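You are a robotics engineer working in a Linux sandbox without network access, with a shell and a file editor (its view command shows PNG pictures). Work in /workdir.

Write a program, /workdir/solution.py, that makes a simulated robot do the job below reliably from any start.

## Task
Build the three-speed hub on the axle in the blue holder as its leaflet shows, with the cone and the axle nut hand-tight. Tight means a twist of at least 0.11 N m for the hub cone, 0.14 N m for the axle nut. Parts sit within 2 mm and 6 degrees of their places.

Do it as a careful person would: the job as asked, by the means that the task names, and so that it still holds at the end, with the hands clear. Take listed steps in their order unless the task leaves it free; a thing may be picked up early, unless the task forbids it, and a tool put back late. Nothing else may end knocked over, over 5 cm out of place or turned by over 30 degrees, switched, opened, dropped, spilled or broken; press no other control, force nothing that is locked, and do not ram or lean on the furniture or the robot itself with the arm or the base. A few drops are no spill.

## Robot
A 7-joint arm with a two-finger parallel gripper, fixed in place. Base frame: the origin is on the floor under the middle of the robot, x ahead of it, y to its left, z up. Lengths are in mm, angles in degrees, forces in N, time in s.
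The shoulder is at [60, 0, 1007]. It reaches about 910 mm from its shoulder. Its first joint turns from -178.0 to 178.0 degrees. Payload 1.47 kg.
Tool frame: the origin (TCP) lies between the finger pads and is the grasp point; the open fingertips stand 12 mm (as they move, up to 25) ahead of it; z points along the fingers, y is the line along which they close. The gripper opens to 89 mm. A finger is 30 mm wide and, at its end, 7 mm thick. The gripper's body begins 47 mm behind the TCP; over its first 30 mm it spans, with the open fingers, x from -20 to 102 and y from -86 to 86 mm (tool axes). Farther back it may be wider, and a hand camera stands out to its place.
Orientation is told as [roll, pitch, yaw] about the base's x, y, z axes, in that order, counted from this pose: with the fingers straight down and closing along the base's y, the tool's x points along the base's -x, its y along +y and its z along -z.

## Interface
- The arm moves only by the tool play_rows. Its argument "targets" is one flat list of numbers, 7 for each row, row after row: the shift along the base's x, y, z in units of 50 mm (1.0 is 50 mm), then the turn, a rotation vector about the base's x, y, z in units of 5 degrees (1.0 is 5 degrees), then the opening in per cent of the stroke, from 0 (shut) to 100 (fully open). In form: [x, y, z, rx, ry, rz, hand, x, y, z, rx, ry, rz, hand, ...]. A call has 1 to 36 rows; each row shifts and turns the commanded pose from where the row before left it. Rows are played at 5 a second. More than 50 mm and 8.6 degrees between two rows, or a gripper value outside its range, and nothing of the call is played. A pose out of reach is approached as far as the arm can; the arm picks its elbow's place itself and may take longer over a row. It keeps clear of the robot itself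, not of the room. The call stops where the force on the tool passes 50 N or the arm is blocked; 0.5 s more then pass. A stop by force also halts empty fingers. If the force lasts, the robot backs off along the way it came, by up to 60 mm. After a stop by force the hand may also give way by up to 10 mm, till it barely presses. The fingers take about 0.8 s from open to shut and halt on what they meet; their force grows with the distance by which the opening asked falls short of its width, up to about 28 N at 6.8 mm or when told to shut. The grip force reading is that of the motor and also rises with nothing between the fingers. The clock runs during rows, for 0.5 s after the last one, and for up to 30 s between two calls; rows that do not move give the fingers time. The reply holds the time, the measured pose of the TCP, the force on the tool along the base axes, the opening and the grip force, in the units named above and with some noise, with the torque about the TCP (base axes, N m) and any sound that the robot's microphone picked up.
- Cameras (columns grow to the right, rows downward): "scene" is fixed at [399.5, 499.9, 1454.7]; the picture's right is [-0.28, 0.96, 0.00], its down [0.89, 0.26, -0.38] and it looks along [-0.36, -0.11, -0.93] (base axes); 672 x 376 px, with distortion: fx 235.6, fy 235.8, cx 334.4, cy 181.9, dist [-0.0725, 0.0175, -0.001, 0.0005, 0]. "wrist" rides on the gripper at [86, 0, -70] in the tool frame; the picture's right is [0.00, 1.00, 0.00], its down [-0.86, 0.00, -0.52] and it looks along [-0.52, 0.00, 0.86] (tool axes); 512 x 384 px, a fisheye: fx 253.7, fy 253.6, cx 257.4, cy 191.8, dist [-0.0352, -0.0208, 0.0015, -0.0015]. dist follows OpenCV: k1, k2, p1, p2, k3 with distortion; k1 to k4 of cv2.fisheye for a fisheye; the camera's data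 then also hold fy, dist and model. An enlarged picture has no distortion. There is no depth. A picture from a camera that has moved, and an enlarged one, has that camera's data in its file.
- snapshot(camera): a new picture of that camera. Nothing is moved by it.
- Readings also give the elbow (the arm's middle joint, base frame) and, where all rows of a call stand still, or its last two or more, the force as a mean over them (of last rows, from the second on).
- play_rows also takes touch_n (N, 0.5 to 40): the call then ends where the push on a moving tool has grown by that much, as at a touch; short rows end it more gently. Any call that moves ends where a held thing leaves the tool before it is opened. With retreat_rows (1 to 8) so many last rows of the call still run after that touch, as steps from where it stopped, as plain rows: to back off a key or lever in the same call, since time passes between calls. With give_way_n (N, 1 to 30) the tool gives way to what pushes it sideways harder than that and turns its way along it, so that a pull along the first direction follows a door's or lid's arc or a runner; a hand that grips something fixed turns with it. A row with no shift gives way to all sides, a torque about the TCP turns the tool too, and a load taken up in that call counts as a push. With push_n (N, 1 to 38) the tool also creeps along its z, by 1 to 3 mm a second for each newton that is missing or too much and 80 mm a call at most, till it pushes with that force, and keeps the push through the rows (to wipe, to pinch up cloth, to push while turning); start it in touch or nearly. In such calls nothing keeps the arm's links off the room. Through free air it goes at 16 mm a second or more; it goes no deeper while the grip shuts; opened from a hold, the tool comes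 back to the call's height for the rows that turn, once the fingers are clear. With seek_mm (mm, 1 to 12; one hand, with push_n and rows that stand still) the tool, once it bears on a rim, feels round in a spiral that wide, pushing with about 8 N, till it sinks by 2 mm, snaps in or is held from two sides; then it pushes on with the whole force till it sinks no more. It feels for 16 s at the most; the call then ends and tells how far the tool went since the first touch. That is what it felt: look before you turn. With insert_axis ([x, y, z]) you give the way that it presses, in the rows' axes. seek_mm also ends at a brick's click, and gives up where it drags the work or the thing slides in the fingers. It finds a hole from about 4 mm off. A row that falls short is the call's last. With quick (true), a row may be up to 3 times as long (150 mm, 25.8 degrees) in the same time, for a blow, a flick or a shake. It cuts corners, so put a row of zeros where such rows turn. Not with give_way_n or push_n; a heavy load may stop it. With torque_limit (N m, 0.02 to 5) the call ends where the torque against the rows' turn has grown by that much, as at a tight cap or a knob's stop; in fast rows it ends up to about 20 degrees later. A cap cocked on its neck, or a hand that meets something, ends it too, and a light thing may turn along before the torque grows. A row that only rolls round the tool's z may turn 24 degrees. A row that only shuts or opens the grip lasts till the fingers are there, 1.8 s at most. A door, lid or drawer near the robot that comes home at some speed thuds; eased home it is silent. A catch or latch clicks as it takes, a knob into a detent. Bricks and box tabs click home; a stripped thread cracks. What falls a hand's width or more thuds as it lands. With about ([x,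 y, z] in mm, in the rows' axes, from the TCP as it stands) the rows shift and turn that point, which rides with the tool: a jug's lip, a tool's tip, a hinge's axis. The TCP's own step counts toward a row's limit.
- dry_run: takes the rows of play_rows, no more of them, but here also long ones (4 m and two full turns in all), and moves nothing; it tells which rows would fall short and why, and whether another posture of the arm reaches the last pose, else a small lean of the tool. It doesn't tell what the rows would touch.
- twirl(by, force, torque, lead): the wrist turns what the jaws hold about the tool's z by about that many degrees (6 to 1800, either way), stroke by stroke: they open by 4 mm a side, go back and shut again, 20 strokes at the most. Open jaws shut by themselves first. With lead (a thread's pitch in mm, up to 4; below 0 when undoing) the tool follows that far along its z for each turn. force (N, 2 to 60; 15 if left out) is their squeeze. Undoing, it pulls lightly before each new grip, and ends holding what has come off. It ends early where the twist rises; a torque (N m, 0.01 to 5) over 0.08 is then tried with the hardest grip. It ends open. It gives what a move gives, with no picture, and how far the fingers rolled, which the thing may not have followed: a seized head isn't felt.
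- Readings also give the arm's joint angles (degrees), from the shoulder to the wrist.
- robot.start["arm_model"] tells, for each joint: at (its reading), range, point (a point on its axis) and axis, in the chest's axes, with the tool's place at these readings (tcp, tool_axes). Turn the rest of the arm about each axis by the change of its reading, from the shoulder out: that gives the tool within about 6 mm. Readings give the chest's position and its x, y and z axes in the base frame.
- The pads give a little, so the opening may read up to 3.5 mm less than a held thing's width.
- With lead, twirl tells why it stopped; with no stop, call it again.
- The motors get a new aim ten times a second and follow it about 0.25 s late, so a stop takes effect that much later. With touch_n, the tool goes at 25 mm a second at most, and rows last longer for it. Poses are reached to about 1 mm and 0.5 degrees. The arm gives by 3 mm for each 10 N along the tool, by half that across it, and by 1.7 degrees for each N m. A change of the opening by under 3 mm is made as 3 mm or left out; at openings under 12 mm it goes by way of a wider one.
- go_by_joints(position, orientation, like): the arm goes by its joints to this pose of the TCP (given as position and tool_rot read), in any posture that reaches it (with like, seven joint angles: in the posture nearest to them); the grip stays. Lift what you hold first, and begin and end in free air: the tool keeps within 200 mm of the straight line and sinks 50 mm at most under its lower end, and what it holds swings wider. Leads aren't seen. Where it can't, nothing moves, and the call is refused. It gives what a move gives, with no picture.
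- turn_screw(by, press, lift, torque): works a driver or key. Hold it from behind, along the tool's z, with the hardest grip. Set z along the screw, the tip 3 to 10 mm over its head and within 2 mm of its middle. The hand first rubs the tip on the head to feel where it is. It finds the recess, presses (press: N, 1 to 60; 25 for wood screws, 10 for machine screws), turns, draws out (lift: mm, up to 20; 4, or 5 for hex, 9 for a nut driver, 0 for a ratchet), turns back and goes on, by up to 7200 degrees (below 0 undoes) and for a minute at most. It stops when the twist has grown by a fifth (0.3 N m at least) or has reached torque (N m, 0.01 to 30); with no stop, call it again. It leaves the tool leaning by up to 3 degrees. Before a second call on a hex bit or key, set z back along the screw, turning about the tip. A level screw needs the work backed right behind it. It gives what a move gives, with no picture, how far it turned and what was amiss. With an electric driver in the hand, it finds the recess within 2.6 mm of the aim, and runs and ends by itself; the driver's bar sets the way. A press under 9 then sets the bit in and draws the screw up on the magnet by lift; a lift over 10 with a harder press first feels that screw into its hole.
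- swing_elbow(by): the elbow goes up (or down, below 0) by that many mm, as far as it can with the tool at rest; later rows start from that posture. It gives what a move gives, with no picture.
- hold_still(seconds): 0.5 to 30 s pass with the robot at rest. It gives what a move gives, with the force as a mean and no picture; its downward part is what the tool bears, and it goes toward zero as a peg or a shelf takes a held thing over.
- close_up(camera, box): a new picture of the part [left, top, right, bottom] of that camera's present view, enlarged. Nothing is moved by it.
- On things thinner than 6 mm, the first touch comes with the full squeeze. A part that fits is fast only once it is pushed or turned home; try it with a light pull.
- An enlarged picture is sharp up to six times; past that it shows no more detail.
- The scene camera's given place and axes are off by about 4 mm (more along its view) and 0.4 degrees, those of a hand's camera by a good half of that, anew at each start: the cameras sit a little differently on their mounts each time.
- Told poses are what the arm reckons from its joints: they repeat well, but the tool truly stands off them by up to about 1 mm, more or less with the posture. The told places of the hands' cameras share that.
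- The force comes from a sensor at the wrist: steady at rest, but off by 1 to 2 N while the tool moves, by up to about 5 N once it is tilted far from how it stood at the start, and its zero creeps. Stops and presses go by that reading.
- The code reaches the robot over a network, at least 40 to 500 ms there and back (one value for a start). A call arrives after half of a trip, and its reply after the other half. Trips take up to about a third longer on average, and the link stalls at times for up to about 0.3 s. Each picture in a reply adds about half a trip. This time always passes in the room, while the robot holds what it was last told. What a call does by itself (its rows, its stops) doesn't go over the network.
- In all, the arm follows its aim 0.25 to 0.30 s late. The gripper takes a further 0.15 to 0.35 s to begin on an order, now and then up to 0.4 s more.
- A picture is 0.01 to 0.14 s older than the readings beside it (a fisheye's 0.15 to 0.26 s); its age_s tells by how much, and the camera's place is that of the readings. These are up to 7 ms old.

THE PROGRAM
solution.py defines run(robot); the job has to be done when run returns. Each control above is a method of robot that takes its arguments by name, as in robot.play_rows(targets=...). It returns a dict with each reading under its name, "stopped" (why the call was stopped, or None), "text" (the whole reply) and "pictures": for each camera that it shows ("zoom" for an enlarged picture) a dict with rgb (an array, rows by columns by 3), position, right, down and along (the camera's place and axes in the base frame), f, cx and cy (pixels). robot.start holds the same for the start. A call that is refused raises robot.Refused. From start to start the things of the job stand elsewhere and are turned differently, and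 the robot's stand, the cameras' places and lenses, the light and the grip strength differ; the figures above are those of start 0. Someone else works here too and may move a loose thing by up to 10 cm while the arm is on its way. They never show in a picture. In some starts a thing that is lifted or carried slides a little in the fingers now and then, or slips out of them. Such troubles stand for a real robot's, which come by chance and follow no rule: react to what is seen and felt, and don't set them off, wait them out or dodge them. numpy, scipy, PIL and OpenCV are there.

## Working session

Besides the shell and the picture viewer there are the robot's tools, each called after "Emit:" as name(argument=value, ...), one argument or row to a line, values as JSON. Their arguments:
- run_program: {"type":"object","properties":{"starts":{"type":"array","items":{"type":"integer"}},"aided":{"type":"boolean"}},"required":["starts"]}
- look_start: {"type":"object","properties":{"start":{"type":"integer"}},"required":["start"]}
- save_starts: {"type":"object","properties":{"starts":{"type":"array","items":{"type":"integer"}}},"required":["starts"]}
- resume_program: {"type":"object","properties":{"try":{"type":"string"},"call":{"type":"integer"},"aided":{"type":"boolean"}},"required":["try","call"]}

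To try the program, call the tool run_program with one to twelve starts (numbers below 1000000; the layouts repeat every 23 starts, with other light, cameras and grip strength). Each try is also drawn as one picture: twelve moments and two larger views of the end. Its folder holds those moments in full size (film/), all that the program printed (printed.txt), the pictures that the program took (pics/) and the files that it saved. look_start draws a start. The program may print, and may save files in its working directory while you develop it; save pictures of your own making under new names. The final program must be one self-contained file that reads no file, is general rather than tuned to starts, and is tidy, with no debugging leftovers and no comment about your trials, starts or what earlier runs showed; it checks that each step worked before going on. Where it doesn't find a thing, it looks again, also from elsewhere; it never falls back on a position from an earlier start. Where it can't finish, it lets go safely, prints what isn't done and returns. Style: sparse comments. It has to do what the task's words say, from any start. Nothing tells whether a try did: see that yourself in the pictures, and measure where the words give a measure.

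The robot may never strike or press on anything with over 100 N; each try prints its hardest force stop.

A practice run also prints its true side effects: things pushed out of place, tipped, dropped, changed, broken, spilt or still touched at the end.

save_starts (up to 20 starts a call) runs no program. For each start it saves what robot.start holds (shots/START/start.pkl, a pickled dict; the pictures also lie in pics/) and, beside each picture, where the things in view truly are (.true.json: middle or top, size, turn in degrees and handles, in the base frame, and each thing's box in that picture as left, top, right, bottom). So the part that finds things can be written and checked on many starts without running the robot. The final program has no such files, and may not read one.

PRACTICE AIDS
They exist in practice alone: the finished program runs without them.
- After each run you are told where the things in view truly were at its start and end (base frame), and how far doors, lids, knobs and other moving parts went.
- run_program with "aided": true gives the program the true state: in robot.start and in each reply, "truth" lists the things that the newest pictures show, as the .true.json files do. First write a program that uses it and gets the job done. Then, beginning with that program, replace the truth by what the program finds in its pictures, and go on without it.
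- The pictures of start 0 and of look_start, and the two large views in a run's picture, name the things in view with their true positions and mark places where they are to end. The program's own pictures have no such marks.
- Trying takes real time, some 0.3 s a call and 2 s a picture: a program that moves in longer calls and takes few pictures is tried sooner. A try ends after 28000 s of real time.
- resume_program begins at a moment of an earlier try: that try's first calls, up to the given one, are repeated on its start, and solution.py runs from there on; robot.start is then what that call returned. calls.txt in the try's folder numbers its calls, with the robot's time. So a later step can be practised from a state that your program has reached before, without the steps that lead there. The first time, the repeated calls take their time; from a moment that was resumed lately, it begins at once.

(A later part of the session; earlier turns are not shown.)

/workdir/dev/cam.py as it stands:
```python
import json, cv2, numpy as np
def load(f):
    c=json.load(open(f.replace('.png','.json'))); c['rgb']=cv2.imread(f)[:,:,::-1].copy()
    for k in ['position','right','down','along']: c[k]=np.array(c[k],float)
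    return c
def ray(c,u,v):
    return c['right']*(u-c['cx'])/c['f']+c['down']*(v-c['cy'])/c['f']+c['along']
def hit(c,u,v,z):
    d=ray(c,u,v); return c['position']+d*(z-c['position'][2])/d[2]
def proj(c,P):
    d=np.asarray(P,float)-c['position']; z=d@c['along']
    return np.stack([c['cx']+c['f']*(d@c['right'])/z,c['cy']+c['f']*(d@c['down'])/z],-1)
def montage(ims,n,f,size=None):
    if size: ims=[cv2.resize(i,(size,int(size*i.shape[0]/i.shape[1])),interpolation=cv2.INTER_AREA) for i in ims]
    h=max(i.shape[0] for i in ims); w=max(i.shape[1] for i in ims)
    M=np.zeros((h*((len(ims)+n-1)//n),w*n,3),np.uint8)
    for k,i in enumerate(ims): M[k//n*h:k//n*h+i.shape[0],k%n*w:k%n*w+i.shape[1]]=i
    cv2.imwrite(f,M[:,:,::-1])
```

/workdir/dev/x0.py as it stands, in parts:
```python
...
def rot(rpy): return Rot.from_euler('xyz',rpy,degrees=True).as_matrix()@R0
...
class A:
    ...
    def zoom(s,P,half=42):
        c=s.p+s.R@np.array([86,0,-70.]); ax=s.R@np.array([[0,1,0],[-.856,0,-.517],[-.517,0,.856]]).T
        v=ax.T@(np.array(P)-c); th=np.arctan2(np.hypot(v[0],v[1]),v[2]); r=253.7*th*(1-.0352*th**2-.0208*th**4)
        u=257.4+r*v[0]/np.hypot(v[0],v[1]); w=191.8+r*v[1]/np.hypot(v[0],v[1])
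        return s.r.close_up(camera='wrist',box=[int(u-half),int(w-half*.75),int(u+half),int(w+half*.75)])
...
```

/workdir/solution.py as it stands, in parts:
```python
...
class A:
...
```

```bash
cd /workdir/dev; R=../runs/008_start6; grep -v '^s[012] ' $R/log.txt | grep -v -e '^pic' -e chest -e elbow -e ft_ -e grip_ | cut -c1-170; grep '^s[012] ' $R/log.txt | awk '{printf "%s %s%s%s%s | ", $2,$4,$5,$6,""; if(NR%8==0) print ""}'; python3 -c "
from cam import *
import glob
f=sorted(glob.glob('$R/pics/*zoom.png'))
C=[load(x) for x in f]
montage([c['rgb'][:,120:560] for c in C],3,'/tmp/b.png',600)
"
```

```text
time: 3.5
position: [400.0, 419.6, 1089.8]
tool_rot: [0.3, -0.2, -120.0]
force: [0.4, 0.0, 0.0]
joint angles: [52.3, 13.3, -1.4, 80.2, 0.0, 86.7, -9.1]
m 28.9 [449.6, 380.1, 949.8] err [-0.4  0.1 -0.2] [0.2, 0.1, -179.8] [0.2, 0.1, 0.1] 88.8 None
m 31.0 [449.7, 380.3, 800.2] err [-0.3  0.3  0.2] [0.0, 0.0, -179.9] [0.1, 0.4, 0.6] 88.8 None
pre 86.5 [449.9, 380.0, 774.8] err [-0.1  0.  -0.2] [0.0, 0.0, -179.9] [0.7, 0.4, 0.2] 88.8 None
touch 92.6 [450.2, 380.1, 751.9] err [0.2 0.1 6.9] [0.1, 0.0, -179.9] [0.0, 0.3, 0.3] 88.8 stopped in row 26: the force on the tool changed by as much as was asked; the c
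after 94.3 [450.1, 380.1, 751.9] err [-0.1  0.   0. ] [0.1, 0.0, -179.9] [0.1, 0.4, 0.2] 88.8 None
up10 95.4 [449.6, 379.5, 761.6] err [-0.6 -0.6 -0.3] [0.0, 0.0, -179.9] [0.6, -0.4, 0.0] 88.8 None
pre 97.3 [449.9, 380.6, 775.0] err [-0.1  0.6  0. ] [0.0, 0.0, -179.9] [0.1, -0.1, 0.1] 75.5 None
touch 102.5 [450.0, 380.5, 756.8] err [ 0.   0.5 11.8] [0.0, 0.0, -179.9] [0.0, 0.3, 0.2] 75.5 stopped in row 21: the force on the tool changed by as much as was asked; t
after 104.2 [450.0, 380.5, 756.8] err [0. 0. 0.] [0.0, 0.0, -179.9] [-0.1, 0.3, 0.3] 75.5 None
up10 105.3 [449.4, 379.8, 766.1] err [-0.6 -0.7 -0.7] [0.0, 0.0, -179.9] [0.6, -0.1, 0.0] 75.5 None
pre 107.2 [450.4, 380.8, 775.4] err [0.4 0.8 0.4] [0.0, 0.0, -179.9] [0.3, -0.1, 0.2] 57.6 None
touch 111.4 [450.8, 381.2, 761.1] err [ 0.8  1.2 16.1] [0.0, 0.0, -179.9] [0.0, 0.0, 0.4] 57.6 stopped in row 16: the force on the tool changed by as much as was asked; t
after 113.1 [450.8, 381.2, 761.1] err [0. 0. 0.] [0.0, 0.0, -179.9] [0.0, -0.2, 0.2] 57.6 None
up10 114.2 [450.3, 380.7, 771.3] err [-0.5 -0.5  0.2] [0.0, 0.1, -179.9] [0.2, 0.0, 0.1] 57.6 None
pre 116.1 [450.2, 380.2, 774.9] err [ 0.2  0.2 -0.1] [0.0, 0.0, -179.9] [0.4, 0.4, -0.1] 39.7 None
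touch 119.9 [450.2, 380.3, 763.8] err [ 0.2  0.3 18.8] [0.0, 0.0, -179.9] [0.2, -0.1, 0.4] 39.7 stopped in row 14: the force on the tool changed by as much as was asked; 
after 121.6 [450.3, 380.4, 763.8] err [0.1 0.1 0. ] [0.0, 0.0, -179.9] [0.3, -0.1, 0.3] 39.7 None
up10 122.7 [449.8, 380.0, 773.0] err [-0.4 -0.3 -0.8] [0.0, 0.0, -179.9] [0.1, 0.2, -0.2] 39.7 None
pre 124.6 [450.4, 380.5, 775.4] err [0.4 0.5 0.4] [0.0, 0.0, -179.9] [0.3, 0.2, -0.1] 22.7 None
touch 128.2 [450.5, 380.3, 765.0] err [ 0.5  0.3 20. ] [0.1, 0.0, -179.9] [0.1, 0.4, 0.6] 22.7 stopped in row 13: the force on the tool changed by as much as was asked; t
after 129.8 [450.5, 380.4, 765.0] err [0.  0.1 0. ] [0.1, 0.0, -179.9] [0.3, 0.3, 0.3] 22.7 None
up10 131.0 [450.0, 380.1, 774.2] err [-0.5 -0.2 -0.8] [0.0, 0.0, -179.9] [-0.6, 0.3, -0.3] 22.7 None
pre 133.3 [450.2, 380.1, 775.6] err [0.2 0.1 0.6] [0.1, 0.0, -179.9] [-0.2, 0.1, -0.4] 10.9 None
touch 136.9 [450.6, 380.3, 764.6] err [ 0.6  0.3 19.6] [0.1, 0.0, -179.9] [0.3, -0.1, 0.7] 10.9 stopped in row 13: the force on the tool changed by as much as was asked; 
after 138.6 [450.5, 380.2, 764.7] err [-0.1 -0.1  0.1] [0.1, 0.0, -179.9] [0.3, 0.1, 0.4] 10.9 None
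up10 139.7 [450.3, 379.8, 774.6] err [-0.3 -0.5  0. ] [0.0, 0.0, -179.9] [-0.1, 0.0, 0.3] 10.9 None
pre 142.1 [450.3, 379.9, 774.6] err [ 0.3 -0.1 -0.4] [0.1, 0.0, -179.9] [0.3, -0.1, 0.4] 0.0 None
touch 145.7 [450.4, 379.7, 763.9] err [ 0.4 -0.3 18.9] [0.1, 0.0, -179.9] [-0.1, -0.5, -0.1] 0.0 stopped in row 13: the force on the tool changed by as much as was asked;
after 147.3 [450.3, 379.7, 763.9] err [-0.1  0.   0. ] [0.1, 0.0, -179.9] [0.1, -0.4, -0.3] 0.0 None
up10 148.5 [450.2, 379.9, 773.5] err [-0.2  0.2 -0.4] [0.0, 0.0, -179.9] [0.5, -0.1, 0.0] 0.0 None
time: 145.7
position: [450.4, 379.7, 763.9]
tool_rot: [0.1, 0.0, -179.9]
force: [-0.1, -0.5, -0.1]
joint angles: [48.7, 31.0, -4.7, 110.7, 3.8, 38.5, 41.5]
joints allow a turn about the tool's z of: [170.0, -250.0]
stopped in row 13: the force on the tool changed by as much as was asked; the commanded pose now lies on the row's line, as far along as the tool got
pre 158.2 [538.4, 188.2, 890.4] err [-0.6  1.6  0.4] [0.0, 0.0, -179.9] [0.1, 0.3, -0.3] 62.1 None
palm 164.1 [539.4, 188.0, 843.9] err [ 0.4  1.4 13.9] [0.0, 0.0, -179.8] [-0.2, -0.4, 0.6] 62.1 stopped in row 25: the force on the tool changed by as much as was asked; 
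up10 166.0 [539.6, 186.4, 853.4] err [ 0.2 -1.6 -0.5] [0.0, -0.1, -179.9] [0.7, 0.2, 0.3] 62.1 None
pre 169.2 [538.7, 187.1, 890.0] err [-0.3  0.5  0. ] [0.0, -0.1, -179.9] [0.0, 0.0, 0.1] 40.0 None
palm 175.1 [538.5, 187.4, 843.9] err [-0.5  0.8 13.9] [0.0, 0.0, -179.9] [0.1, -0.1, 0.4] 40.0 stopped in row 25: the force on the tool changed by as much as was asked; t
up10 176.2 [538.6, 187.2, 854.0] err [ 0.1 -0.2  0.1] [0.0, 0.0, -179.9] [0.5, 0.2, 0.0] 40.0 None
pre 179.4 [539.3, 186.7, 889.8] err [ 0.3  0.1 -0.2] [0.0, 0.0, -179.9] [0.2, 0.2, 0.0] 26.9 None
palm 185.3 [539.0, 186.9, 844.0] err [ 0.   0.3 14. ] [0.0, 0.0, -179.9] [0.3, -0.2, 0.5] 26.9 stopped in row 25: the force on the tool changed by as much as was asked; t
up10 186.4 [539.3, 186.5, 853.9] err [ 0.3 -0.4 -0.1] [0.0, 0.0, -179.8] [0.4, 0.1, -0.2] 26.9 None
pre 189.6 [538.6, 186.7, 890.1] err [-0.4  0.1  0.1] [0.0, 0.0, -179.9] [0.7, 0.2, 0.1] 17.9 None
palm 195.7 [538.9, 187.0, 844.0] err [-0.1  0.4 14. ] [0.0, 0.0, -179.9] [0.6, 0.0, 0.3] 17.9 stopped in row 26: the force on the tool changed by as much as was asked; th
up10 196.8 [538.2, 186.6, 854.0] err [-0.7 -0.4  0. ] [0.0, 0.0, -179.9] [0.1, 0.2, 0.0] 17.9 None
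would fall short: row 1 (row 1: the arm is stretched; short by 208.0 mm and 0.0 degrees; no clear posture reaches the last pose from here)
0.2 [449.7,380.3,800.3] | 0.2 [449.7,380.3,800.3] | 0.2 [449.7,380.3,800.3] | 0.2 [450.7,379.7,800.4] | 0.2 [450.6,379.8,800.3] | -0.2 [450.6,379.8,800.3] | -0.2 [450.6,379.8,800.3] | -0.2 [449.6,380.2,800.5] | 
-0.2 [449.7,380.2,800.5] | -0.2 [449.7,380.2,800.5] | -0.2 [449.7,380.2,800.5] | -0.2 [449.7,380.2,800.5] | 0.5 [449.7,380.2,800.5] | -0.5 [449.7,380.2,800.5] | 1 [449.7,380.2,800.5] | -1 [449.7,380.2,800.5] | 
0.2 [449.7,380.2,800.5] | 0.2 [449.7,380.2,800.5] | 0.2 [448.9,380.6,800.3] | 0.2 [449.0,380.6,800.3] | 0.2 [449.0,380.6,800.3] | -0.2 [449.0,380.6,800.3] | -0.2 [449.0,380.6,800.3] | -0.2 [449.0,380.6,800.3] | 
-0.2 [449.0,380.6,800.3] | -0.2 [449.0,380.6,800.3] | -0.2 [449.9,380.1,800.1] | -0.2 [449.3,379.3,800.1] | 0.5 [450.0,380.5,800.2] | -0.5 [449.1,379.4,800.2] | 1 [448.9,380.6,800.4] | -1 [449.4,379.2,800.1] | 
0.2 [449.4,379.4,800.1] | 0.2 [449.4,379.4,800.2] | 0.2 [449.4,379.4,800.1] | 0.2 [449.3,379.4,801.4] | 0.2 [449.3,379.4,801.2] | -0.2 [449.3,379.4,801.3] | -0.2 [449.3,379.4,801.3] | -0.2 [449.3,379.2,799.9] | 
-0.2 [449.3,379.2,800.1] | -0.2 [449.3,379.2,800.0] | -0.2 [449.3,379.2,800.1] | -0.2 [449.3,379.2,800.0] | 0.5 [449.3,379.2,800.0] | -0.5 [449.3,379.2,800.1] | 1 [449.3,379.2,800.0] | -1 [449.3,379.2,800.1] | 
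```

View /tmp/b.png

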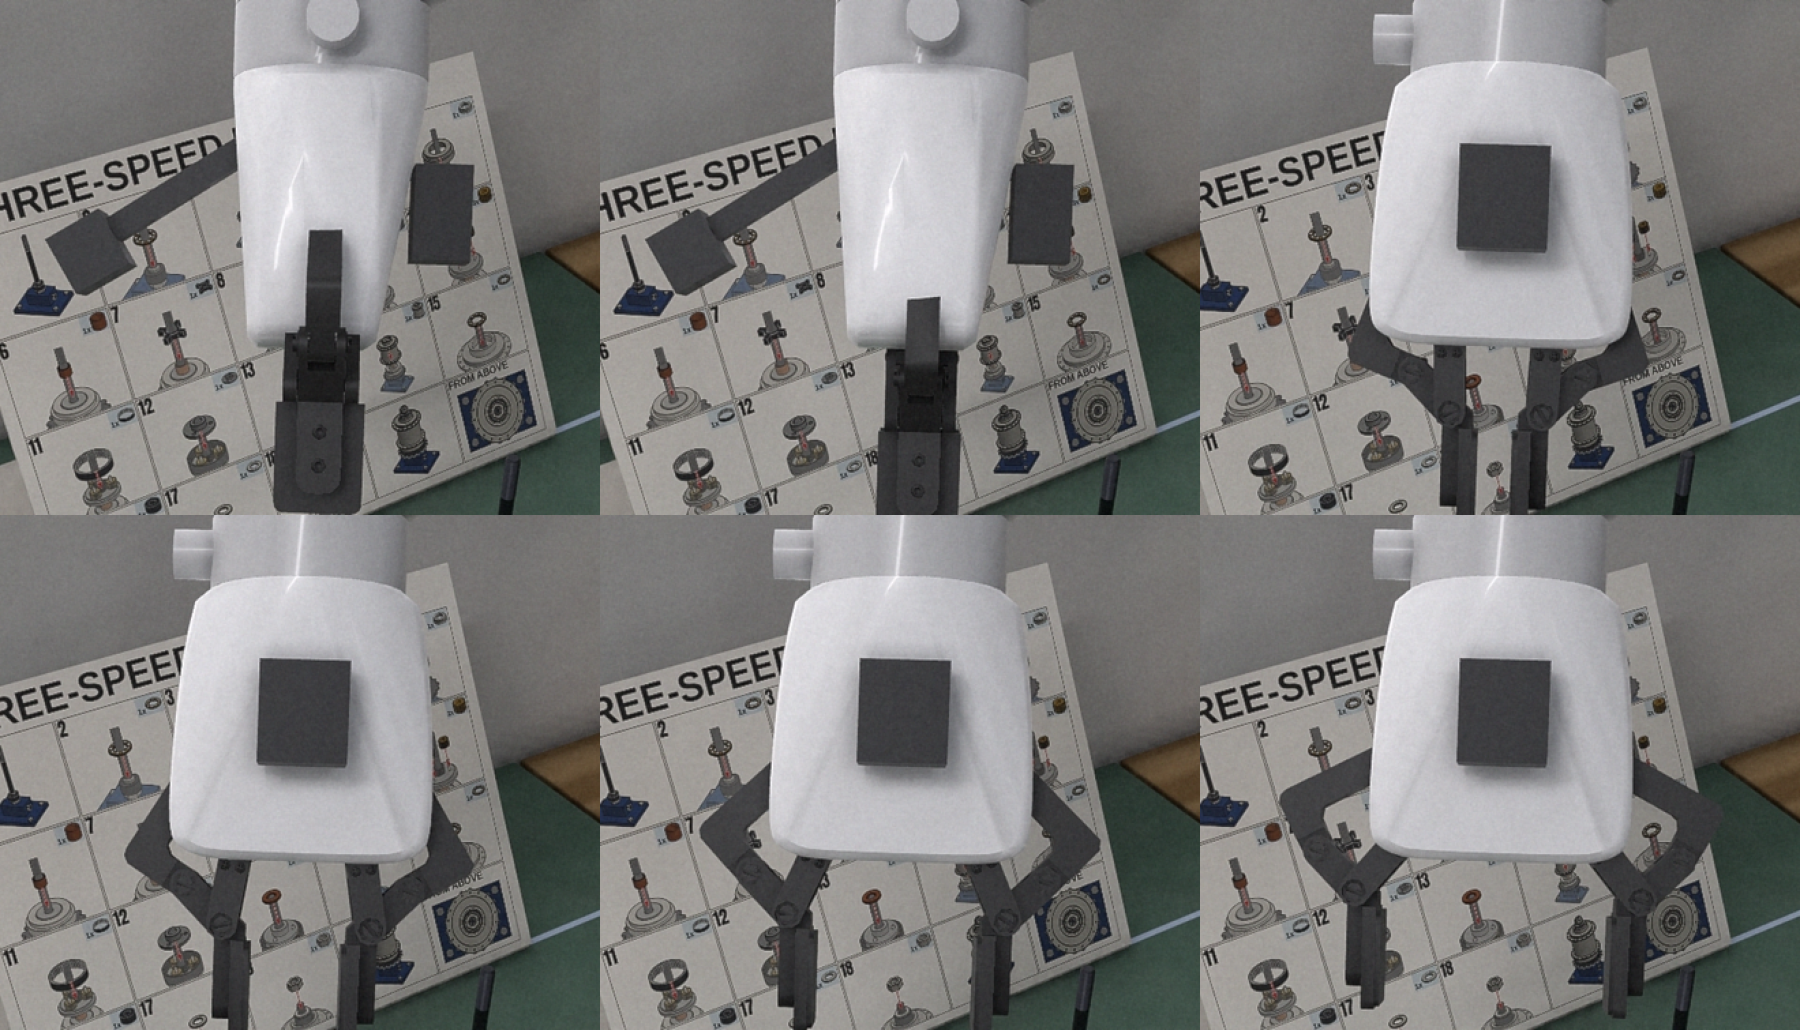

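```bash
cd /workdir/dev; cat > /tmp/g.py <<'E'
import sys; sys.path.insert(0,'/workdir/dev')
from cam import *
from x0 import rot
import glob,re
R='../runs/008_start6'
C=[load(x) for x in sorted(glob.glob(R+'/pics/*zoom.png'))]
L=[re.findall(r'\[[^\]]*\]',l) for l in open(R+'/log.txt') if l.startswith('pic')]
def tp(i,pts,ax,off=0):
    p=np.array(eval(L[i][0])); T=rot(eval(L[i][2])); c=C[i]; out=[]
    for u,v in pts:
        u=(u%600)*440/600+120; v=(v%515)*440/600
        d=T.T@ray(c,u,v); o=T.T@(c['position']-p); out.append((o+d*(off-o[ax])/d[ax]).round().tolist())
    print(out)
tp(0,[(46,238),(100,207),(135,262),(80,295),(235,135),(237,168),(246,340),(378,340),(235,70),(428,70),(412,165),(474,165),(472,263),(408,263)],1)
tp(2,[(1370,300),(1633,300),(1350,358),(1647,360),(1435,410),(1556,415),(1442,500),(1546,505),(1412,30),(1606,30),(1373,30)],0)
tp(3,[(125,858),(472,862),(203,925),(385,930),(212,1015),(375,1018)],0)
tp(4,[(700,830),(1100,840),(770,915),(1018,920)],0)
tp(5,[(1280,795),(1722,805),(1338,892),(1656,900),(1346,975),(1642,990)],0)
E
python3 /tmp/g.py
```

```text
[[108.0, 0.0, -86.0], [87.0, 0.0, -99.0], [73.0, 0.0, -78.0], [94.0, 0.0, -64.0], [35.0, 0.0, -127.0], [34.0, 0.0, -115.0], [29.0, 0.0, -49.0], [-23.0, 0.0, -50.0], [35.0, 0.0, -152.0], [-39.0, 0.0, -153.0], [-34.0, 0.0, -117.0], [-57.0, 0.0, -118.0], [-58.0, 0.0, -81.0], [-33.0, 0.0, -80.0]]
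[[0.0, -49.0, -62.0], [0.0, 53.0, -65.0], [0.0, -57.0, -39.0], [0.0, 59.0, -42.0], [0.0, -23.0, -20.0], [0.0, 25.0, -20.0], [0.0, -19.0, 15.0], [0.0, 22.0, 16.0], [0.0, -36.0, -166.0], [0.0, 38.0, -168.0], [0.0, -51.0, -165.0]]
[[0.0, -67.0, -45.0], [0.0, 69.0, -48.0], [0.0, -35.0, -20.0], [0.0, 36.0, -20.0], [0.0, -31.0, 16.0], [0.0, 34.0, 15.0]]
[[0.0, -77.0, -56.0], [0.0, 79.0, -57.0], [0.0, -48.0, -23.0], [0.0, 49.0, -24.0]]
[[0.0, -85.0, -69.0], [0.0, 87.0, -70.0], [0.0, -61.0, -32.0], [0.0, 63.0, -33.0], [0.0, -57.0, 1.0], [0.0, 59.0, 3.0]]
```

```bash
mkdir -p /workdir/dev/src; cd /workdir/dev; cat > src/00_head.py <<'E'
"""Builds the three-speed hub on the axle in the blue holder, in the order of its leaflet.

Lengths are in mm and angles in degrees. A part's pose is [x, y, z of its foot, yaw, lean about x, lean about y].
"""
from functools import cached_property

import cv2
import numpy as np
from scipy.spatial.transform import Rotation

UP = np.array([0.0, 0.0, 1.0])


def vec(*values):
    return np.array(values, float)


def turn(rotvec):
    return Rotation.from_rotvec(rotvec, degrees=True).as_matrix()


def turn_between(start, end):
    return Rotation.from_matrix(end @ start.T).as_rotvec(degrees=True)


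def wrap(angle, period=360.0):
    return (angle + period / 2) % period - period / 2


def bearing(v):
    return np.degrees(np.arctan2(v[1], v[0]))


def heading(angle):
    return vec(np.cos(np.radians(angle)), np.sin(np.radians(angle)), 0)


def apart(a, b):
    return np.hypot(a[0] - b[0], a[1] - b[1])


def axes_of(pose):
    return turn([pose[4], pose[5], 0]) @ turn([0, 0, pose[3]])


def lean_of(pose):
    return np.hypot(pose[4], pose[5])


def pose_from(origin, axes):
    hinge = np.cross(UP, axes[:, 2])
    size = np.linalg.norm(hinge)
    lean = (hinge / size if size > 1e-9 else vec(1, 0, 0)) * np.degrees(np.arctan2(size, axes[2, 2]))
    return vec(*origin, bearing(turn(-lean) @ axes[:, 0]), lean[0], lean[1])


E
cat > src/10_shape.py <<'E'
# ---- Shapes ----

def circle(radius, at=(0, 0)):
    a = np.linspace(0, 2 * np.pi, 120, endpoint=False)
    return np.c_[np.cos(a), np.sin(a)] * radius + at


def repeated(corners, count):
    return np.vstack([np.array(corners) @ turn([0, 0, 360 * k / count])[:2, :2].T for k in range(count)])


def teeth(count, root, tip, root_width, tip_width):
    return repeated([(root, -root_width / 2), (tip, -tip_width / 2), (tip, tip_width / 2), (root, root_width / 2)],
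                    count)


def hexagon(flats, at=(0, 0)):
    return repeated([(flats / 2, flats / 12 ** 0.5)], 6) + at


class Shape:
    """Edge model: rims are (radius or outline, z); tubes (bore, radius, foot, top[, x, y]) give sides and hide."""

    def __init__(self, rims, tubes, fold=0, spacing=0.8):
        self.fold = fold
        self.spacing = spacing
        self.tubes = np.array([(*tube, 0, 0)[:6] for tube in tubes], float)
        points, tangents = [], []
        for outline, z in rims:
            ring = circle(outline) if np.isscalar(outline) else outline
            steps = np.roll(ring, -1, 0) - ring
            lengths = np.linalg.norm(steps, axis=1)
            ends = np.cumsum(lengths)
            count = int(ends[-1] / spacing)
            along = (np.arange(count) + 0.5) * ends[-1] / count
            i = np.searchsorted(ends, along)
            way = steps[i] / lengths[i, None]
            points.append(np.c_[ring[i] + way * (along - ends[i] + lengths[i])[:, None], np.full(count, z)])
            tangents.append(np.c_[way, np.zeros(count)])
        self.points, self.tangents = np.vstack(points), np.vstack(tangents)
        self.radius = np.hypot(*self.points[:, :2].T).max()
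        self.height = self.points[:, 2].max()

    def hides(self, points, eye):
        """Which of the points the shape hides from the eye, all in its own frame."""
        rays = eye - points
        rays /= np.linalg.norm(rays, axis=1)[:, None]
        rise = np.where(np.abs(rays[:, 2]) < 1e-6, 1e-6, rays[:, 2])
        flat = (rays[:, :2] ** 2).sum(1) + 1e-12
        hidden = np.zeros(len(points), bool)
        for bore, radius, foot, top, x, y in self.tubes:
            off = points[:, :2] - (x, y)
            middle = -(off * rays[:, :2]).sum(1) / flat
            miss = (off ** 2).sum(1) - flat * middle ** 2
            outer = np.sqrt(np.maximum((radius - 0.1) ** 2 - miss, 0) / flat)
            inner = np.sqrt(np.maximum((bore + 0.1) ** 2 - miss, 0) / flat)
            levels = (np.array([[foot + 0.1], [top - 0.1]]) - points[:, 2]) / rise
            first, last = np.maximum(levels.min(0), 0), levels.max(0)
            for enter, leave in ((middle - outer, middle - inner), (middle + inner, middle + outer)):
                hidden |= np.minimum(leave, last) > np.maximum(enter, first) + 0.02
        return hidden

    def edges(self, eye):
        """Points and tangents of the edges that the eye sees."""
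        points, tangents = [self.points], [self.tangents]
        for _, radius, foot, top, x, y in self.tubes:
            to_eye = eye[:2] - (x, y)
            distance = np.linalg.norm(to_eye)
            heights = np.arange(foot + 0.8, top - 0.6, self.spacing * max(1, abs(eye[2] - top) / distance))
            if distance < radius + 15 or not len(heights):
                continue
            for side in (-1, 1):
                at = vec(x, y, 0) + radius * heading(bearing(to_eye) + side * np.degrees(np.arccos(radius / distance)))
                points.append(at + heights[:, None] * UP)
                tangents.append(np.tile(UP, (len(heights), 1)))
        points, tangents = np.vstack(points), np.vstack(tangents)
        seen = ~self.hides(points, eye)
        return points[seen], tangents[seen]


E
cat > src/30_vision.py <<'E'
# ---- Pictures ----

class View:
    """A picture with its camera; mount is the camera's true shift and turn off the told ones, in its own axes."""

    def __init__(self, picture, mount=np.zeros(6)):
        self.picture = picture
        self.rgb = np.asarray(picture["rgb"])
        self.focal = picture["f"]
        self.centre = vec(picture["cx"], picture["cy"])
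        told = np.array([picture["right"], picture["down"], picture["along"]], float).T
        self.told_axes = Rotation.from_matrix(told).as_matrix()
        self.screens = []
        self.fields = {}
        self.remount(mount)

    def remount(self, mount):
        self.eye = np.array(self.picture["position"], float) + self.told_axes @ mount[:3]
        self.axes = self.told_axes @ turn(mount[3:])

    def project(self, points):
        local = (points - self.eye) @ self.axes
        flat, depth = local[..., :2], local[..., 2:]
        k = self.picture.get("dist")
        if k is None:
            return self.centre + self.focal * flat / np.maximum(depth, 1e-3)
        side = np.linalg.norm(flat, axis=-1, keepdims=True) + 1e-9
        angle = np.arctan2(side, depth)
        r = angle if self.picture["model"] == "fisheye" else np.tan(np.minimum(angle, 1.3))
        r = np.where(angle < 1.2, r * (1 + k[0] * r ** 2 + k[1] * r ** 4), 9)
        return self.centre + self.focal * flat / side * r

    def on_level(self, pixel, z):
        ray = self.axes @ vec(*((pixel - self.centre) / self.focal), 1)
        return self.eye + ray * (z - self.eye[2]) / ray[2]

    def scale_at(self, point):
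        return self.focal / ((point - self.eye) @ self.axes[:, 2])

    def shows(self, points, margin=3):
        pixels = self.project(points)
        seen = ((pixels > margin) & (pixels < np.array(self.rgb.shape[1::-1]) - 1 - margin)).all(-1)
        for screen in self.screens:
            seen &= ~screen(points, self.eye)
        return seen

    def sample(self, image, pixels):
        grid = np.asarray(pixels, np.float32)
        grid = grid if grid.ndim == 3 else grid[None]
        values = cv2.remap(image, grid, None, cv2.INTER_LINEAR, borderMode=cv2.BORDER_REPLICATE)
        return values if np.ndim(pixels) == 3 else values[0]

    @cached_property
    def tones(self):
        smooth = cv2.GaussianBlur(self.rgb.astype(np.float32), (0, 0), 0.7)
        return np.log(smooth + 20)

    def field(self, shrink):
        """Edge directions as doubled angles, of length near 1 on any clear edge."""
        if shrink not in self.fields:
            image = cv2.GaussianBlur(self.tones, (0, 0), 0.5 * shrink)[::shrink, ::shrink]
            gx, gy = cv2.Scharr(image, -1, 1, 0) / 32, cv2.Scharr(image, -1, 0, 1) / 32
            xx, yy, xy = (gx * gx).mean(2), (gy * gy).mean(2), (gx * gy).mean(2)
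            power = xx + yy
            floor = 0.012 ** 2 + 3 * np.median(power) + 0.35 * cv2.GaussianBlur(power, (0, 0), 1.5)
            self.fields[shrink] = np.dstack([xx - yy, 2 * xy]) / (power + floor)[..., None]
        return self.fields[shrink]

    def outline(self, shape, pose):
        """The shape's edges in this picture: own-frame points, pixels and normals."""
        axes = axes_of(pose)
        points, tangents = shape.edges((self.eye - pose[:3]) @ axes)
        world = points @ axes.T + pose[:3]
        seen = self.shows(world)
        pixels = self.project(world[seen])
        way = self.project(world[seen] + 0.1 * tangents[seen] @ axes.T) - pixels
        way /= np.linalg.norm(way, axis=1)[:, None] + 1e-9
        return points[seen], pixels, way[:, ::-1] * (1, -1)

    def shrink_at(self, point):
        return max(1, int(round(self.scale_at(point) / 3.5)))

    def agreement(self, shape, pose):
        """Share of the shape's edges that the picture shows."""
        _, pixels, normals = self.outline(shape, pose)
        if len(pixels) < 20:
            return 0.0
        shrink = self.shrink_at(pose[:3])
        return float((self.sample(self.field(shrink), pixels / shrink) * doubled(normals)).sum(1).mean())

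    def nearest_edges(self, pixels, normals, reach):
        """Distance along each normal to the best edge near by, and how clear that edge is."""
        steps = np.arange(-np.ceil(reach) - 1.5, np.ceil(reach) + 2, 0.5)
        lines = pixels[:, None] + steps[:, None] * normals[:, None]
        side = normals[:, None, ::-1] * (1, -1)
        profile = sum(self.sample(self.tones, lines + k * side) for k in (-1, 0, 1)) / 3
        slope = np.sqrt(((profile[:, 4:] - profile[:, :-4]) ** 2).mean(2)) / 2
        before, here, after, steps = slope[:, :-2], slope[:, 1:-1], slope[:, 2:], steps[3:-3]
        merit = np.sqrt(here) * ((here >= before) & (here > after)) * np.exp(-(steps / reach) ** 2)
        row, best = np.arange(len(pixels)), merit.argmax(1)
        before, here, after = before[row, best], here[row, best], after[row, best]
        fine = np.clip(0.25 * (after - before) / np.maximum(2 * here - before - after, 1e-6), -0.25, 0.25)
        return steps[best] + fine, (merit[row, best] > 0) * here ** 2 / (here ** 2 + 0.025 ** 2)


def doubled(normals):
    return np.c_[normals[:, 0] ** 2 - normals[:, 1] ** 2, 2 * normals[:, 0] * normals[:, 1]].astype(np.float32)


def slide(view, shape, pose, reach):
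    """Slides the shape over its level, up to reach; gives the best agreement and pose."""
    _, pixels, normals = view.outline(shape, pose)
    if len(pixels) < 20:
        return 0.0, pose
    middle = pose[:3] + axes_of(pose)[:, 2] * shape.points[:, 2].mean()
    shrink = view.shrink_at(middle)
    span = int(np.ceil(reach * view.scale_at(middle) / shrink))
    field = np.pad(view.field(shrink).transpose(2, 0, 1), ((0, 0), (span, span + 1), (span, span + 1)))
    size = 2 * span + 1
    total = np.zeros((size, size), np.float32)
    for (u, v), (a, b) in zip(np.rint(pixels / shrink).astype(int).tolist(), doubled(normals).tolist()):
        total += a * field[0, v:v + size, u:u + size] + b * field[1, v:v + size, u:u + size]
    v, u = np.unravel_index(total.argmax(), total.shape)
    moved = pose.copy()
    moved[:3] += view.on_level(view.project(middle) + shrink * vec(u - span, v - span), middle[2]) - middle
    return float(total[v, u]) / len(pixels), moved


def adjust(sightings, start, slack, place, reaches=(0.7, 0.5, 0.35, 0.25, 0.25)):
    """Fits numbers to the edges of (view, shape) pairs. place(numbers) gives the pose for each pair;
    slack is how far each number is likely to be off its start."""
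    slack = np.array(slack, float)
    numbers, free = np.array(start, float), np.flatnonzero(slack)
    for reach in reaches:
        marks, gaps, weights = [], [], []
        for (view, shape), pose in zip(sightings, place(numbers)):
            points, pixels, normals = view.outline(shape, pose)
            scale = view.scale_at(pose[:3])
            marks.append((view, points, normals / scale))
            if len(points):
                width = max(reach * scale, 1.2)
                gap, weight = view.nearest_edges(pixels, normals, 1.5 * width)
                gaps.append(gap / scale)
                weights.append(weight / (1 + (1.5 * gap / width) ** 2) ** 2)
        if not gaps:
            break

        def across(trial):
            return np.concatenate([(view.project(points @ axes_of(pose).T + pose[:3]) * normals).sum(1)
                                   for (view, points, normals), pose in zip(marks, place(trial))])

        base = across(numbers)
        slopes = np.array([(across(numbers + 0.01 * np.eye(len(numbers))[i]) - base) / 0.01 for i in free])
        weighted = slopes * np.concatenate(weights) / 0.25 ** 2
        firm = slack[free] ** -2.0
        numbers[free] += np.linalg.solve(weighted @ slopes.T + np.diag(firm),
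                                         weighted @ np.concatenate(gaps) + firm * (start - numbers)[free])
    place(numbers)
    return numbers


def refine(views, shape, pose, slack=(3, 3, 0, 5, 0, 0)):
    slack = np.array(slack) * (1, 1, 1, shape.fold > 0, 1, 1)
    pose = adjust([(view, shape) for view in views], pose, slack, lambda numbers: [numbers] * len(views))
    return np.mean([view.agreement(shape, pose) for view in views]), pose


def yaw_trials(shape, pose):
    if not shape.fold:
        return [pose]
    count = int(np.clip(2 * np.pi * shape.radius / shape.fold / 0.6, 5, 24))
    return [pose + vec(0, 0, 0, 360 / shape.fold * k / count, 0, 0) for k in range(count)]


def best_of(results):
    return max(results, key=lambda result: result[0])


def match(view, shape, pose, reach, any_yaw=True, slack=(3, 3, 0, 5, 0, 0)):
    trials = yaw_trials(shape, pose) if any_yaw else [pose]
    return refine([view], shape, best_of(slide(view, shape, trial, reach) for trial in trials)[1], slack)


E
cat > build.py <<'E'
import glob,sys
def source(extra=()):
    return ''.join(open(f).read() for f in sorted(glob.glob('/workdir/dev/src/*.py')))+''.join('\n\n'+open('/workdir/dev/'+f).read() for f in extra)
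if __name__=='__main__':
    open('/workdir/solution.py','w').write(source(sys.argv[1:]).rstrip()+'\n')
E
cat > lib.py <<'E'
import sys, glob, time, pickle, json
sys.path.insert(0,'/workdir/dev')
from build import source
open('/tmp/sol_dev.py','w').write(source())
sys.path.insert(0,'/tmp')
sys.dont_write_bytecode=True
from sol_dev import *
from cam import load, montage
np.set_printoptions(precision=2,suppress=True,linewidth=160)
def overlay(view,items,crop=True,size=400,gain=1.0):
    P=[view.outline(s,p)[1] for s,p in items]; A=np.vstack(P)
    if crop and len(A):
        c=(A.min(0)+A.max(0))/2; h=(A.max(0)-A.min(0)).max()/2*1.12+4
    else: c=np.array(view.rgb.shape[1::-1])/2; h=c[0]
    k=size/(2*h); M=np.array([[k,0,size/2-k*c[0]],[0,k,size/2-k*c[1]]])
    im=cv2.warpAffine((255*(view.rgb/255.)**(1/gain)).astype('u1'),M,(size,size),flags=cv2.INTER_CUBIC)
    for px,col in zip(P,[(255,0,0),(0,255,255),(255,255,0),(255,0,255)]*20):
        for u,v in px@M[:,:2].T+M[:,2]: cv2.circle(im,(int(u*16),int(v*16)),10,col,-1,cv2.LINE_AA,4)
    return im[::-1,::-1].copy()
def label(im,t):
    cv2.putText(im,t,(3,14),cv2.FONT_HERSHEY_SIMPLEX,.45,(255,255,0),1,cv2.LINE_AA); return im
E
cat > dims.py <<'E'
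from lib import *
def P3(r): return [r*heading(120*k)[:2] for k in range(3)]
D={
'shell':(lambda a:Shape([(a[0],67),(a[1],67),(a[2],a[3]),(a[4],a[5]),(a[0],a[6]),(a[7],a[8]),(a[9],a[10]),(a[9],a[11]),(a[9],a[12]),(a[9],a[13])],
   [(a[2],a[0],a[6],a[3]),(a[1],a[0],a[3],67),(a[4],a[7],a[10],a[8]),(0,a[9],a[11],a[10]),(0,a[14],0,a[11]),(0,a[9],a[13],a[12])],spacing=1.5),
   [17.2,14.5,13,65.5,5.3,57,57,28,56,36.5,52,50,7,5,28],(576,-72),'006',['015','021']),
'ring':(lambda a:Shape([(a[0],a[1]),(a[0],.3),(a[2],a[1])],[(22.3,a[0],0,a[1])]),[25,11.7,23.5],(468,-28),'006',['026','031']),
'sleeve':(lambda a:Shape([(a[0],a[1]),(a[0],.3),(a[2],11),(a[3],a[4])],[(a[3],a[0],0,a[4]),(a[2],a[0],a[4],a[1])]),[7.5,10.7,6.3,5.3,10],(483,54),'006',['036','041']),
'planet':(lambda a:Shape([(teeth(14,a[0],a[1],a[2],a[3]),a[4]),(a[5],a[4]),(a[6],a[7])],[(a[6],a[1],0,a[7])],fold=14,spacing=.4),[5.6,7.1,1.6,.8,9,3.1,2.3,8],(465,121),'006',['046','051']),
'sun':(lambda a:Shape([(teeth(16,a[0],a[1],a[2],a[3]),a[4]),(teeth(16,a[0],a[1],a[2],a[3]),0),(a[5],a[4]),(a[6],a[7])],[(a[6],a[1]-.3,0,a[7])],fold=16,spacing=.4),[6.5,7.7,1.6,.8,9,6.1,5.3,8],(619,271),'006',['056','061']),
'ballring':(lambda a:Shape([(a[0],a[1]),(a[2],a[1]),(a[3],a[4]),(a[3],0)],[(a[2],a[0],12,a[1]),(22,a[0],a[4],12),(22,a[3],0,a[4])]),[25.3,15,15.6,28.8,10],(539,315),'006',['066','071']),
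'clutch':(lambda a:Shape([(repeated([(a[0]*.94,-a[2]),(a[1],-a[2]),(a[1],a[2]),(a[0]*.94,a[2]),(a[0]*.8,a[0]*.6),(a[0]*.6,a[0]*.8)],4),z) for z in (0,a[3])]+[(a[4],a[3]),(a[5],a[6])],[(a[5],a[0],0,a[6])]+[(0,3,0,7.5,*(r*heading(90*k)[:2])) for k in range(4) for r in (10.5,14)],fold=4),[9,17,3,8,6.2,5.3,7],(636,466),'006',['076','081']),
'driver':(lambda a:Shape([(a[0],a[1]),(a[2],a[1]),(a[3],a[4]),(a[0],a[4]),(teeth(20,a[5],a[6],a[7],a[8]),a[9])],[(a[2],a[0],a[4],a[1]),(0,a[3],0,a[4])],fold=20),[14.8,26,5.3,18.5,14,33.5,37,6.5,2.5,3],(494,493),'006',['086','092']),
'nut':(lambda a:Shape([(hexagon(a[0]),a[1]),(hexagon(a[0]),0),(a[2],a[1])],[(a[2],a[0]/2,0,a[1])],fold=6),[17,8,5.1],(338,-52),'007',['010','014']),
'cone':(lambda a:Shape([(a[0],a[1]),(a[0],a[3]),(a[2],a[4])],[(a[2],a[0],a[3],a[1])]),[11.3,14.5,5,3.5,15],(398,36),'007',['017','021']),
'cover':(lambda a:Shape([(a[0],a[1]),(a[0],0),(a[2],a[3]),(a[4],a[3])]+[(circle(a[5],p),a[1]) for p in P3(a[6])],[(a[4],a[0],0,a[1]),(a[4],a[2],a[1],a[3])],fold=3),[20.5,3,10,11,5.3,2.6,15],(408,103),'007',['025','028']),
'lcage':(lambda a:Shape([(a[0],a[1]),(a[2],a[1]),(a[0],a[3]),(a[2],a[3])],[(a[2],a[0],a[3],a[1])]),[22,4,15.6,2],(386,193),'007',['032','036']),
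'lock':(lambda a:Shape([(a[0],a[1]),(a[2],a[1]),(a[0],a[3])],[(a[2],a[0],a[3],a[1])]),[10,21,5.3,19],(352,265),'007',['039','043']),
'thrust':(lambda a:Shape([(a[0],a[1]),(a[2],a[1]),(a[0],a[3])],[(a[2],a[0],a[3],a[1])]),[11,21.5,5.3,19],(355,311),'007',['047','050']),
'scage':(lambda a:Shape([(a[0],a[1]),(a[2],a[1]),(a[0],a[3])],[(a[2],a[0],a[3],a[1])]),[12.3,22,6.8,20.5],(362,403),'007',['054','058']),
'carrier':(lambda a:Shape([(a[0],a[1]),(a[0],0),(a[2],a[3]),(a[4],a[3])]+[(circle(a[8],p),a[7]) for p in P3(a[6])],[(a[4],a[0],0,a[1]),(a[4],a[2],a[1],a[3])]+[(0,a[5],a[3],a[7]-1.5,*p) for p in P3(a[6])],fold=3),[25,3,22,6,5.3,2,15,22,1.2],(385,478),'007',['061','065']),
}
if __name__=='__main__':
  ims=[]; S=[]; poses=[]
  for n,(f,a,xy,run,ids) in D.items():
    V=[View(load(f'../runs/{run}_start6/pics/{i}_zoom.png')) for i in ids]; sh=f(np.array(a,float)); t=time.time()
    R=[match(v,sh,vec(*xy,740,0,0,0),9) for v in V]
    print(n,[(round(s,2),p[:4]-[*xy,740,0]) for s,p in R],round(time.time()-t,2))
    ims+=[label(overlay(v,[(sh,p)],size=250,gain=1.4),n) for v,(s,p) in zip(V,R)]
  montage(ims,8,'/tmp/a.png')
E
python3 dims.py
```

```text
shell [(np.float64(0.28), array([1.2 , 2.55, 0.  , 0.  ])), (np.float64(0.48), array([1.37, 2.23, 0.  , 0.  ]))] 0.1
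ring [(np.float64(0.48), array([1.02, 2.36, 0.  , 0.  ])), (np.float64(0.5), array([0.3 , 2.01, 0.  , 0.  ]))] 0.04
sleeve [(np.float64(0.68), array([2.04, 1.35, 0.  , 0.  ])), (np.float64(0.67), array([0.79, 1.32, 0.  , 0.  ]))] 0.02
planet [(np.float64(0.44), array([ 1.51,  0.91,  0.  , 19.21])), (np.float64(0.6), array([ 0.35,  1.12,  0.  , 19.46]))] 0.04
sun [(np.float64(0.42), array([ 3.25, -2.53,  0.  , 18.45])), (np.float64(0.46), array([ 1.52, -0.89,  0.  , 18.44]))] 0.06
ballring [(np.float64(0.54), array([2.2 , 0.34, 0.  , 0.  ])), (np.float64(0.63), array([0.34, 0.41, 0.  , 0.  ]))] 0.08
clutch [(np.float64(0.58), array([ 2.4 ,  0.95,  0.  , 86.62])), (np.float64(0.59), array([ 1.22,  1.5 ,  0.  , 86.69]))] 0.19
driver [(np.float64(0.27), array([3.97, 0.07, 0.  , 0.82])), (np.float64(0.36), array([ 1.07,  0.49,  0.  , 11.52]))] 0.29
nut [(np.float64(0.61), array([ 0.04, -6.15,  0.  ,  3.11])), (np.float64(0.73), array([ 0.22, -3.35,  0.  ,  2.35]))] 0.07
cone [(np.float64(0.57), array([ 2.92, -7.73,  0.  ,  0.  ])), (np.float64(0.67), array([ 2.85, -4.82,  0.  ,  0.  ]))] 0.02
cover [(np.float64(0.56), array([ 0.86, -5.39,  0.  , 20.75])), (np.float64(0.69), array([ 0.4 , -2.95,  0.  , 20.55]))] 0.2
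lcage [(np.float64(0.46), array([ 0.34, -6.5 ,  0.  ,  0.  ])), (np.float64(0.65), array([ 0.17, -3.33,  0.  ,  0.  ]))] 0.03
lock [(np.float64(0.51), array([ 0.23, -4.5 ,  0.  ,  0.  ])), (np.float64(0.64), array([ 0.19, -2.23,  0.  ,  0.  ]))] 0.03
thrust [(np.float64(0.63), array([ 0.44, -5.47,  0.  ,  0.  ])), (np.float64(0.71), array([ 0.71, -2.75,  0.  ,  0.  ]))] 0.03
scage [(np.float64(0.46), array([ 0.42, -5.55,  0.  ,  0.  ])), (np.float64(0.63), array([ 0.82, -2.89,  0.  ,  0.  ]))] 0.03
carrier [(np.float64(0.42), array([ 0.9 , -5.2 ,  0.  , 93.84])), (np.float64(0.51), array([ 0.58, -3.  ,  0.  , 94.85]))] 0.24
```

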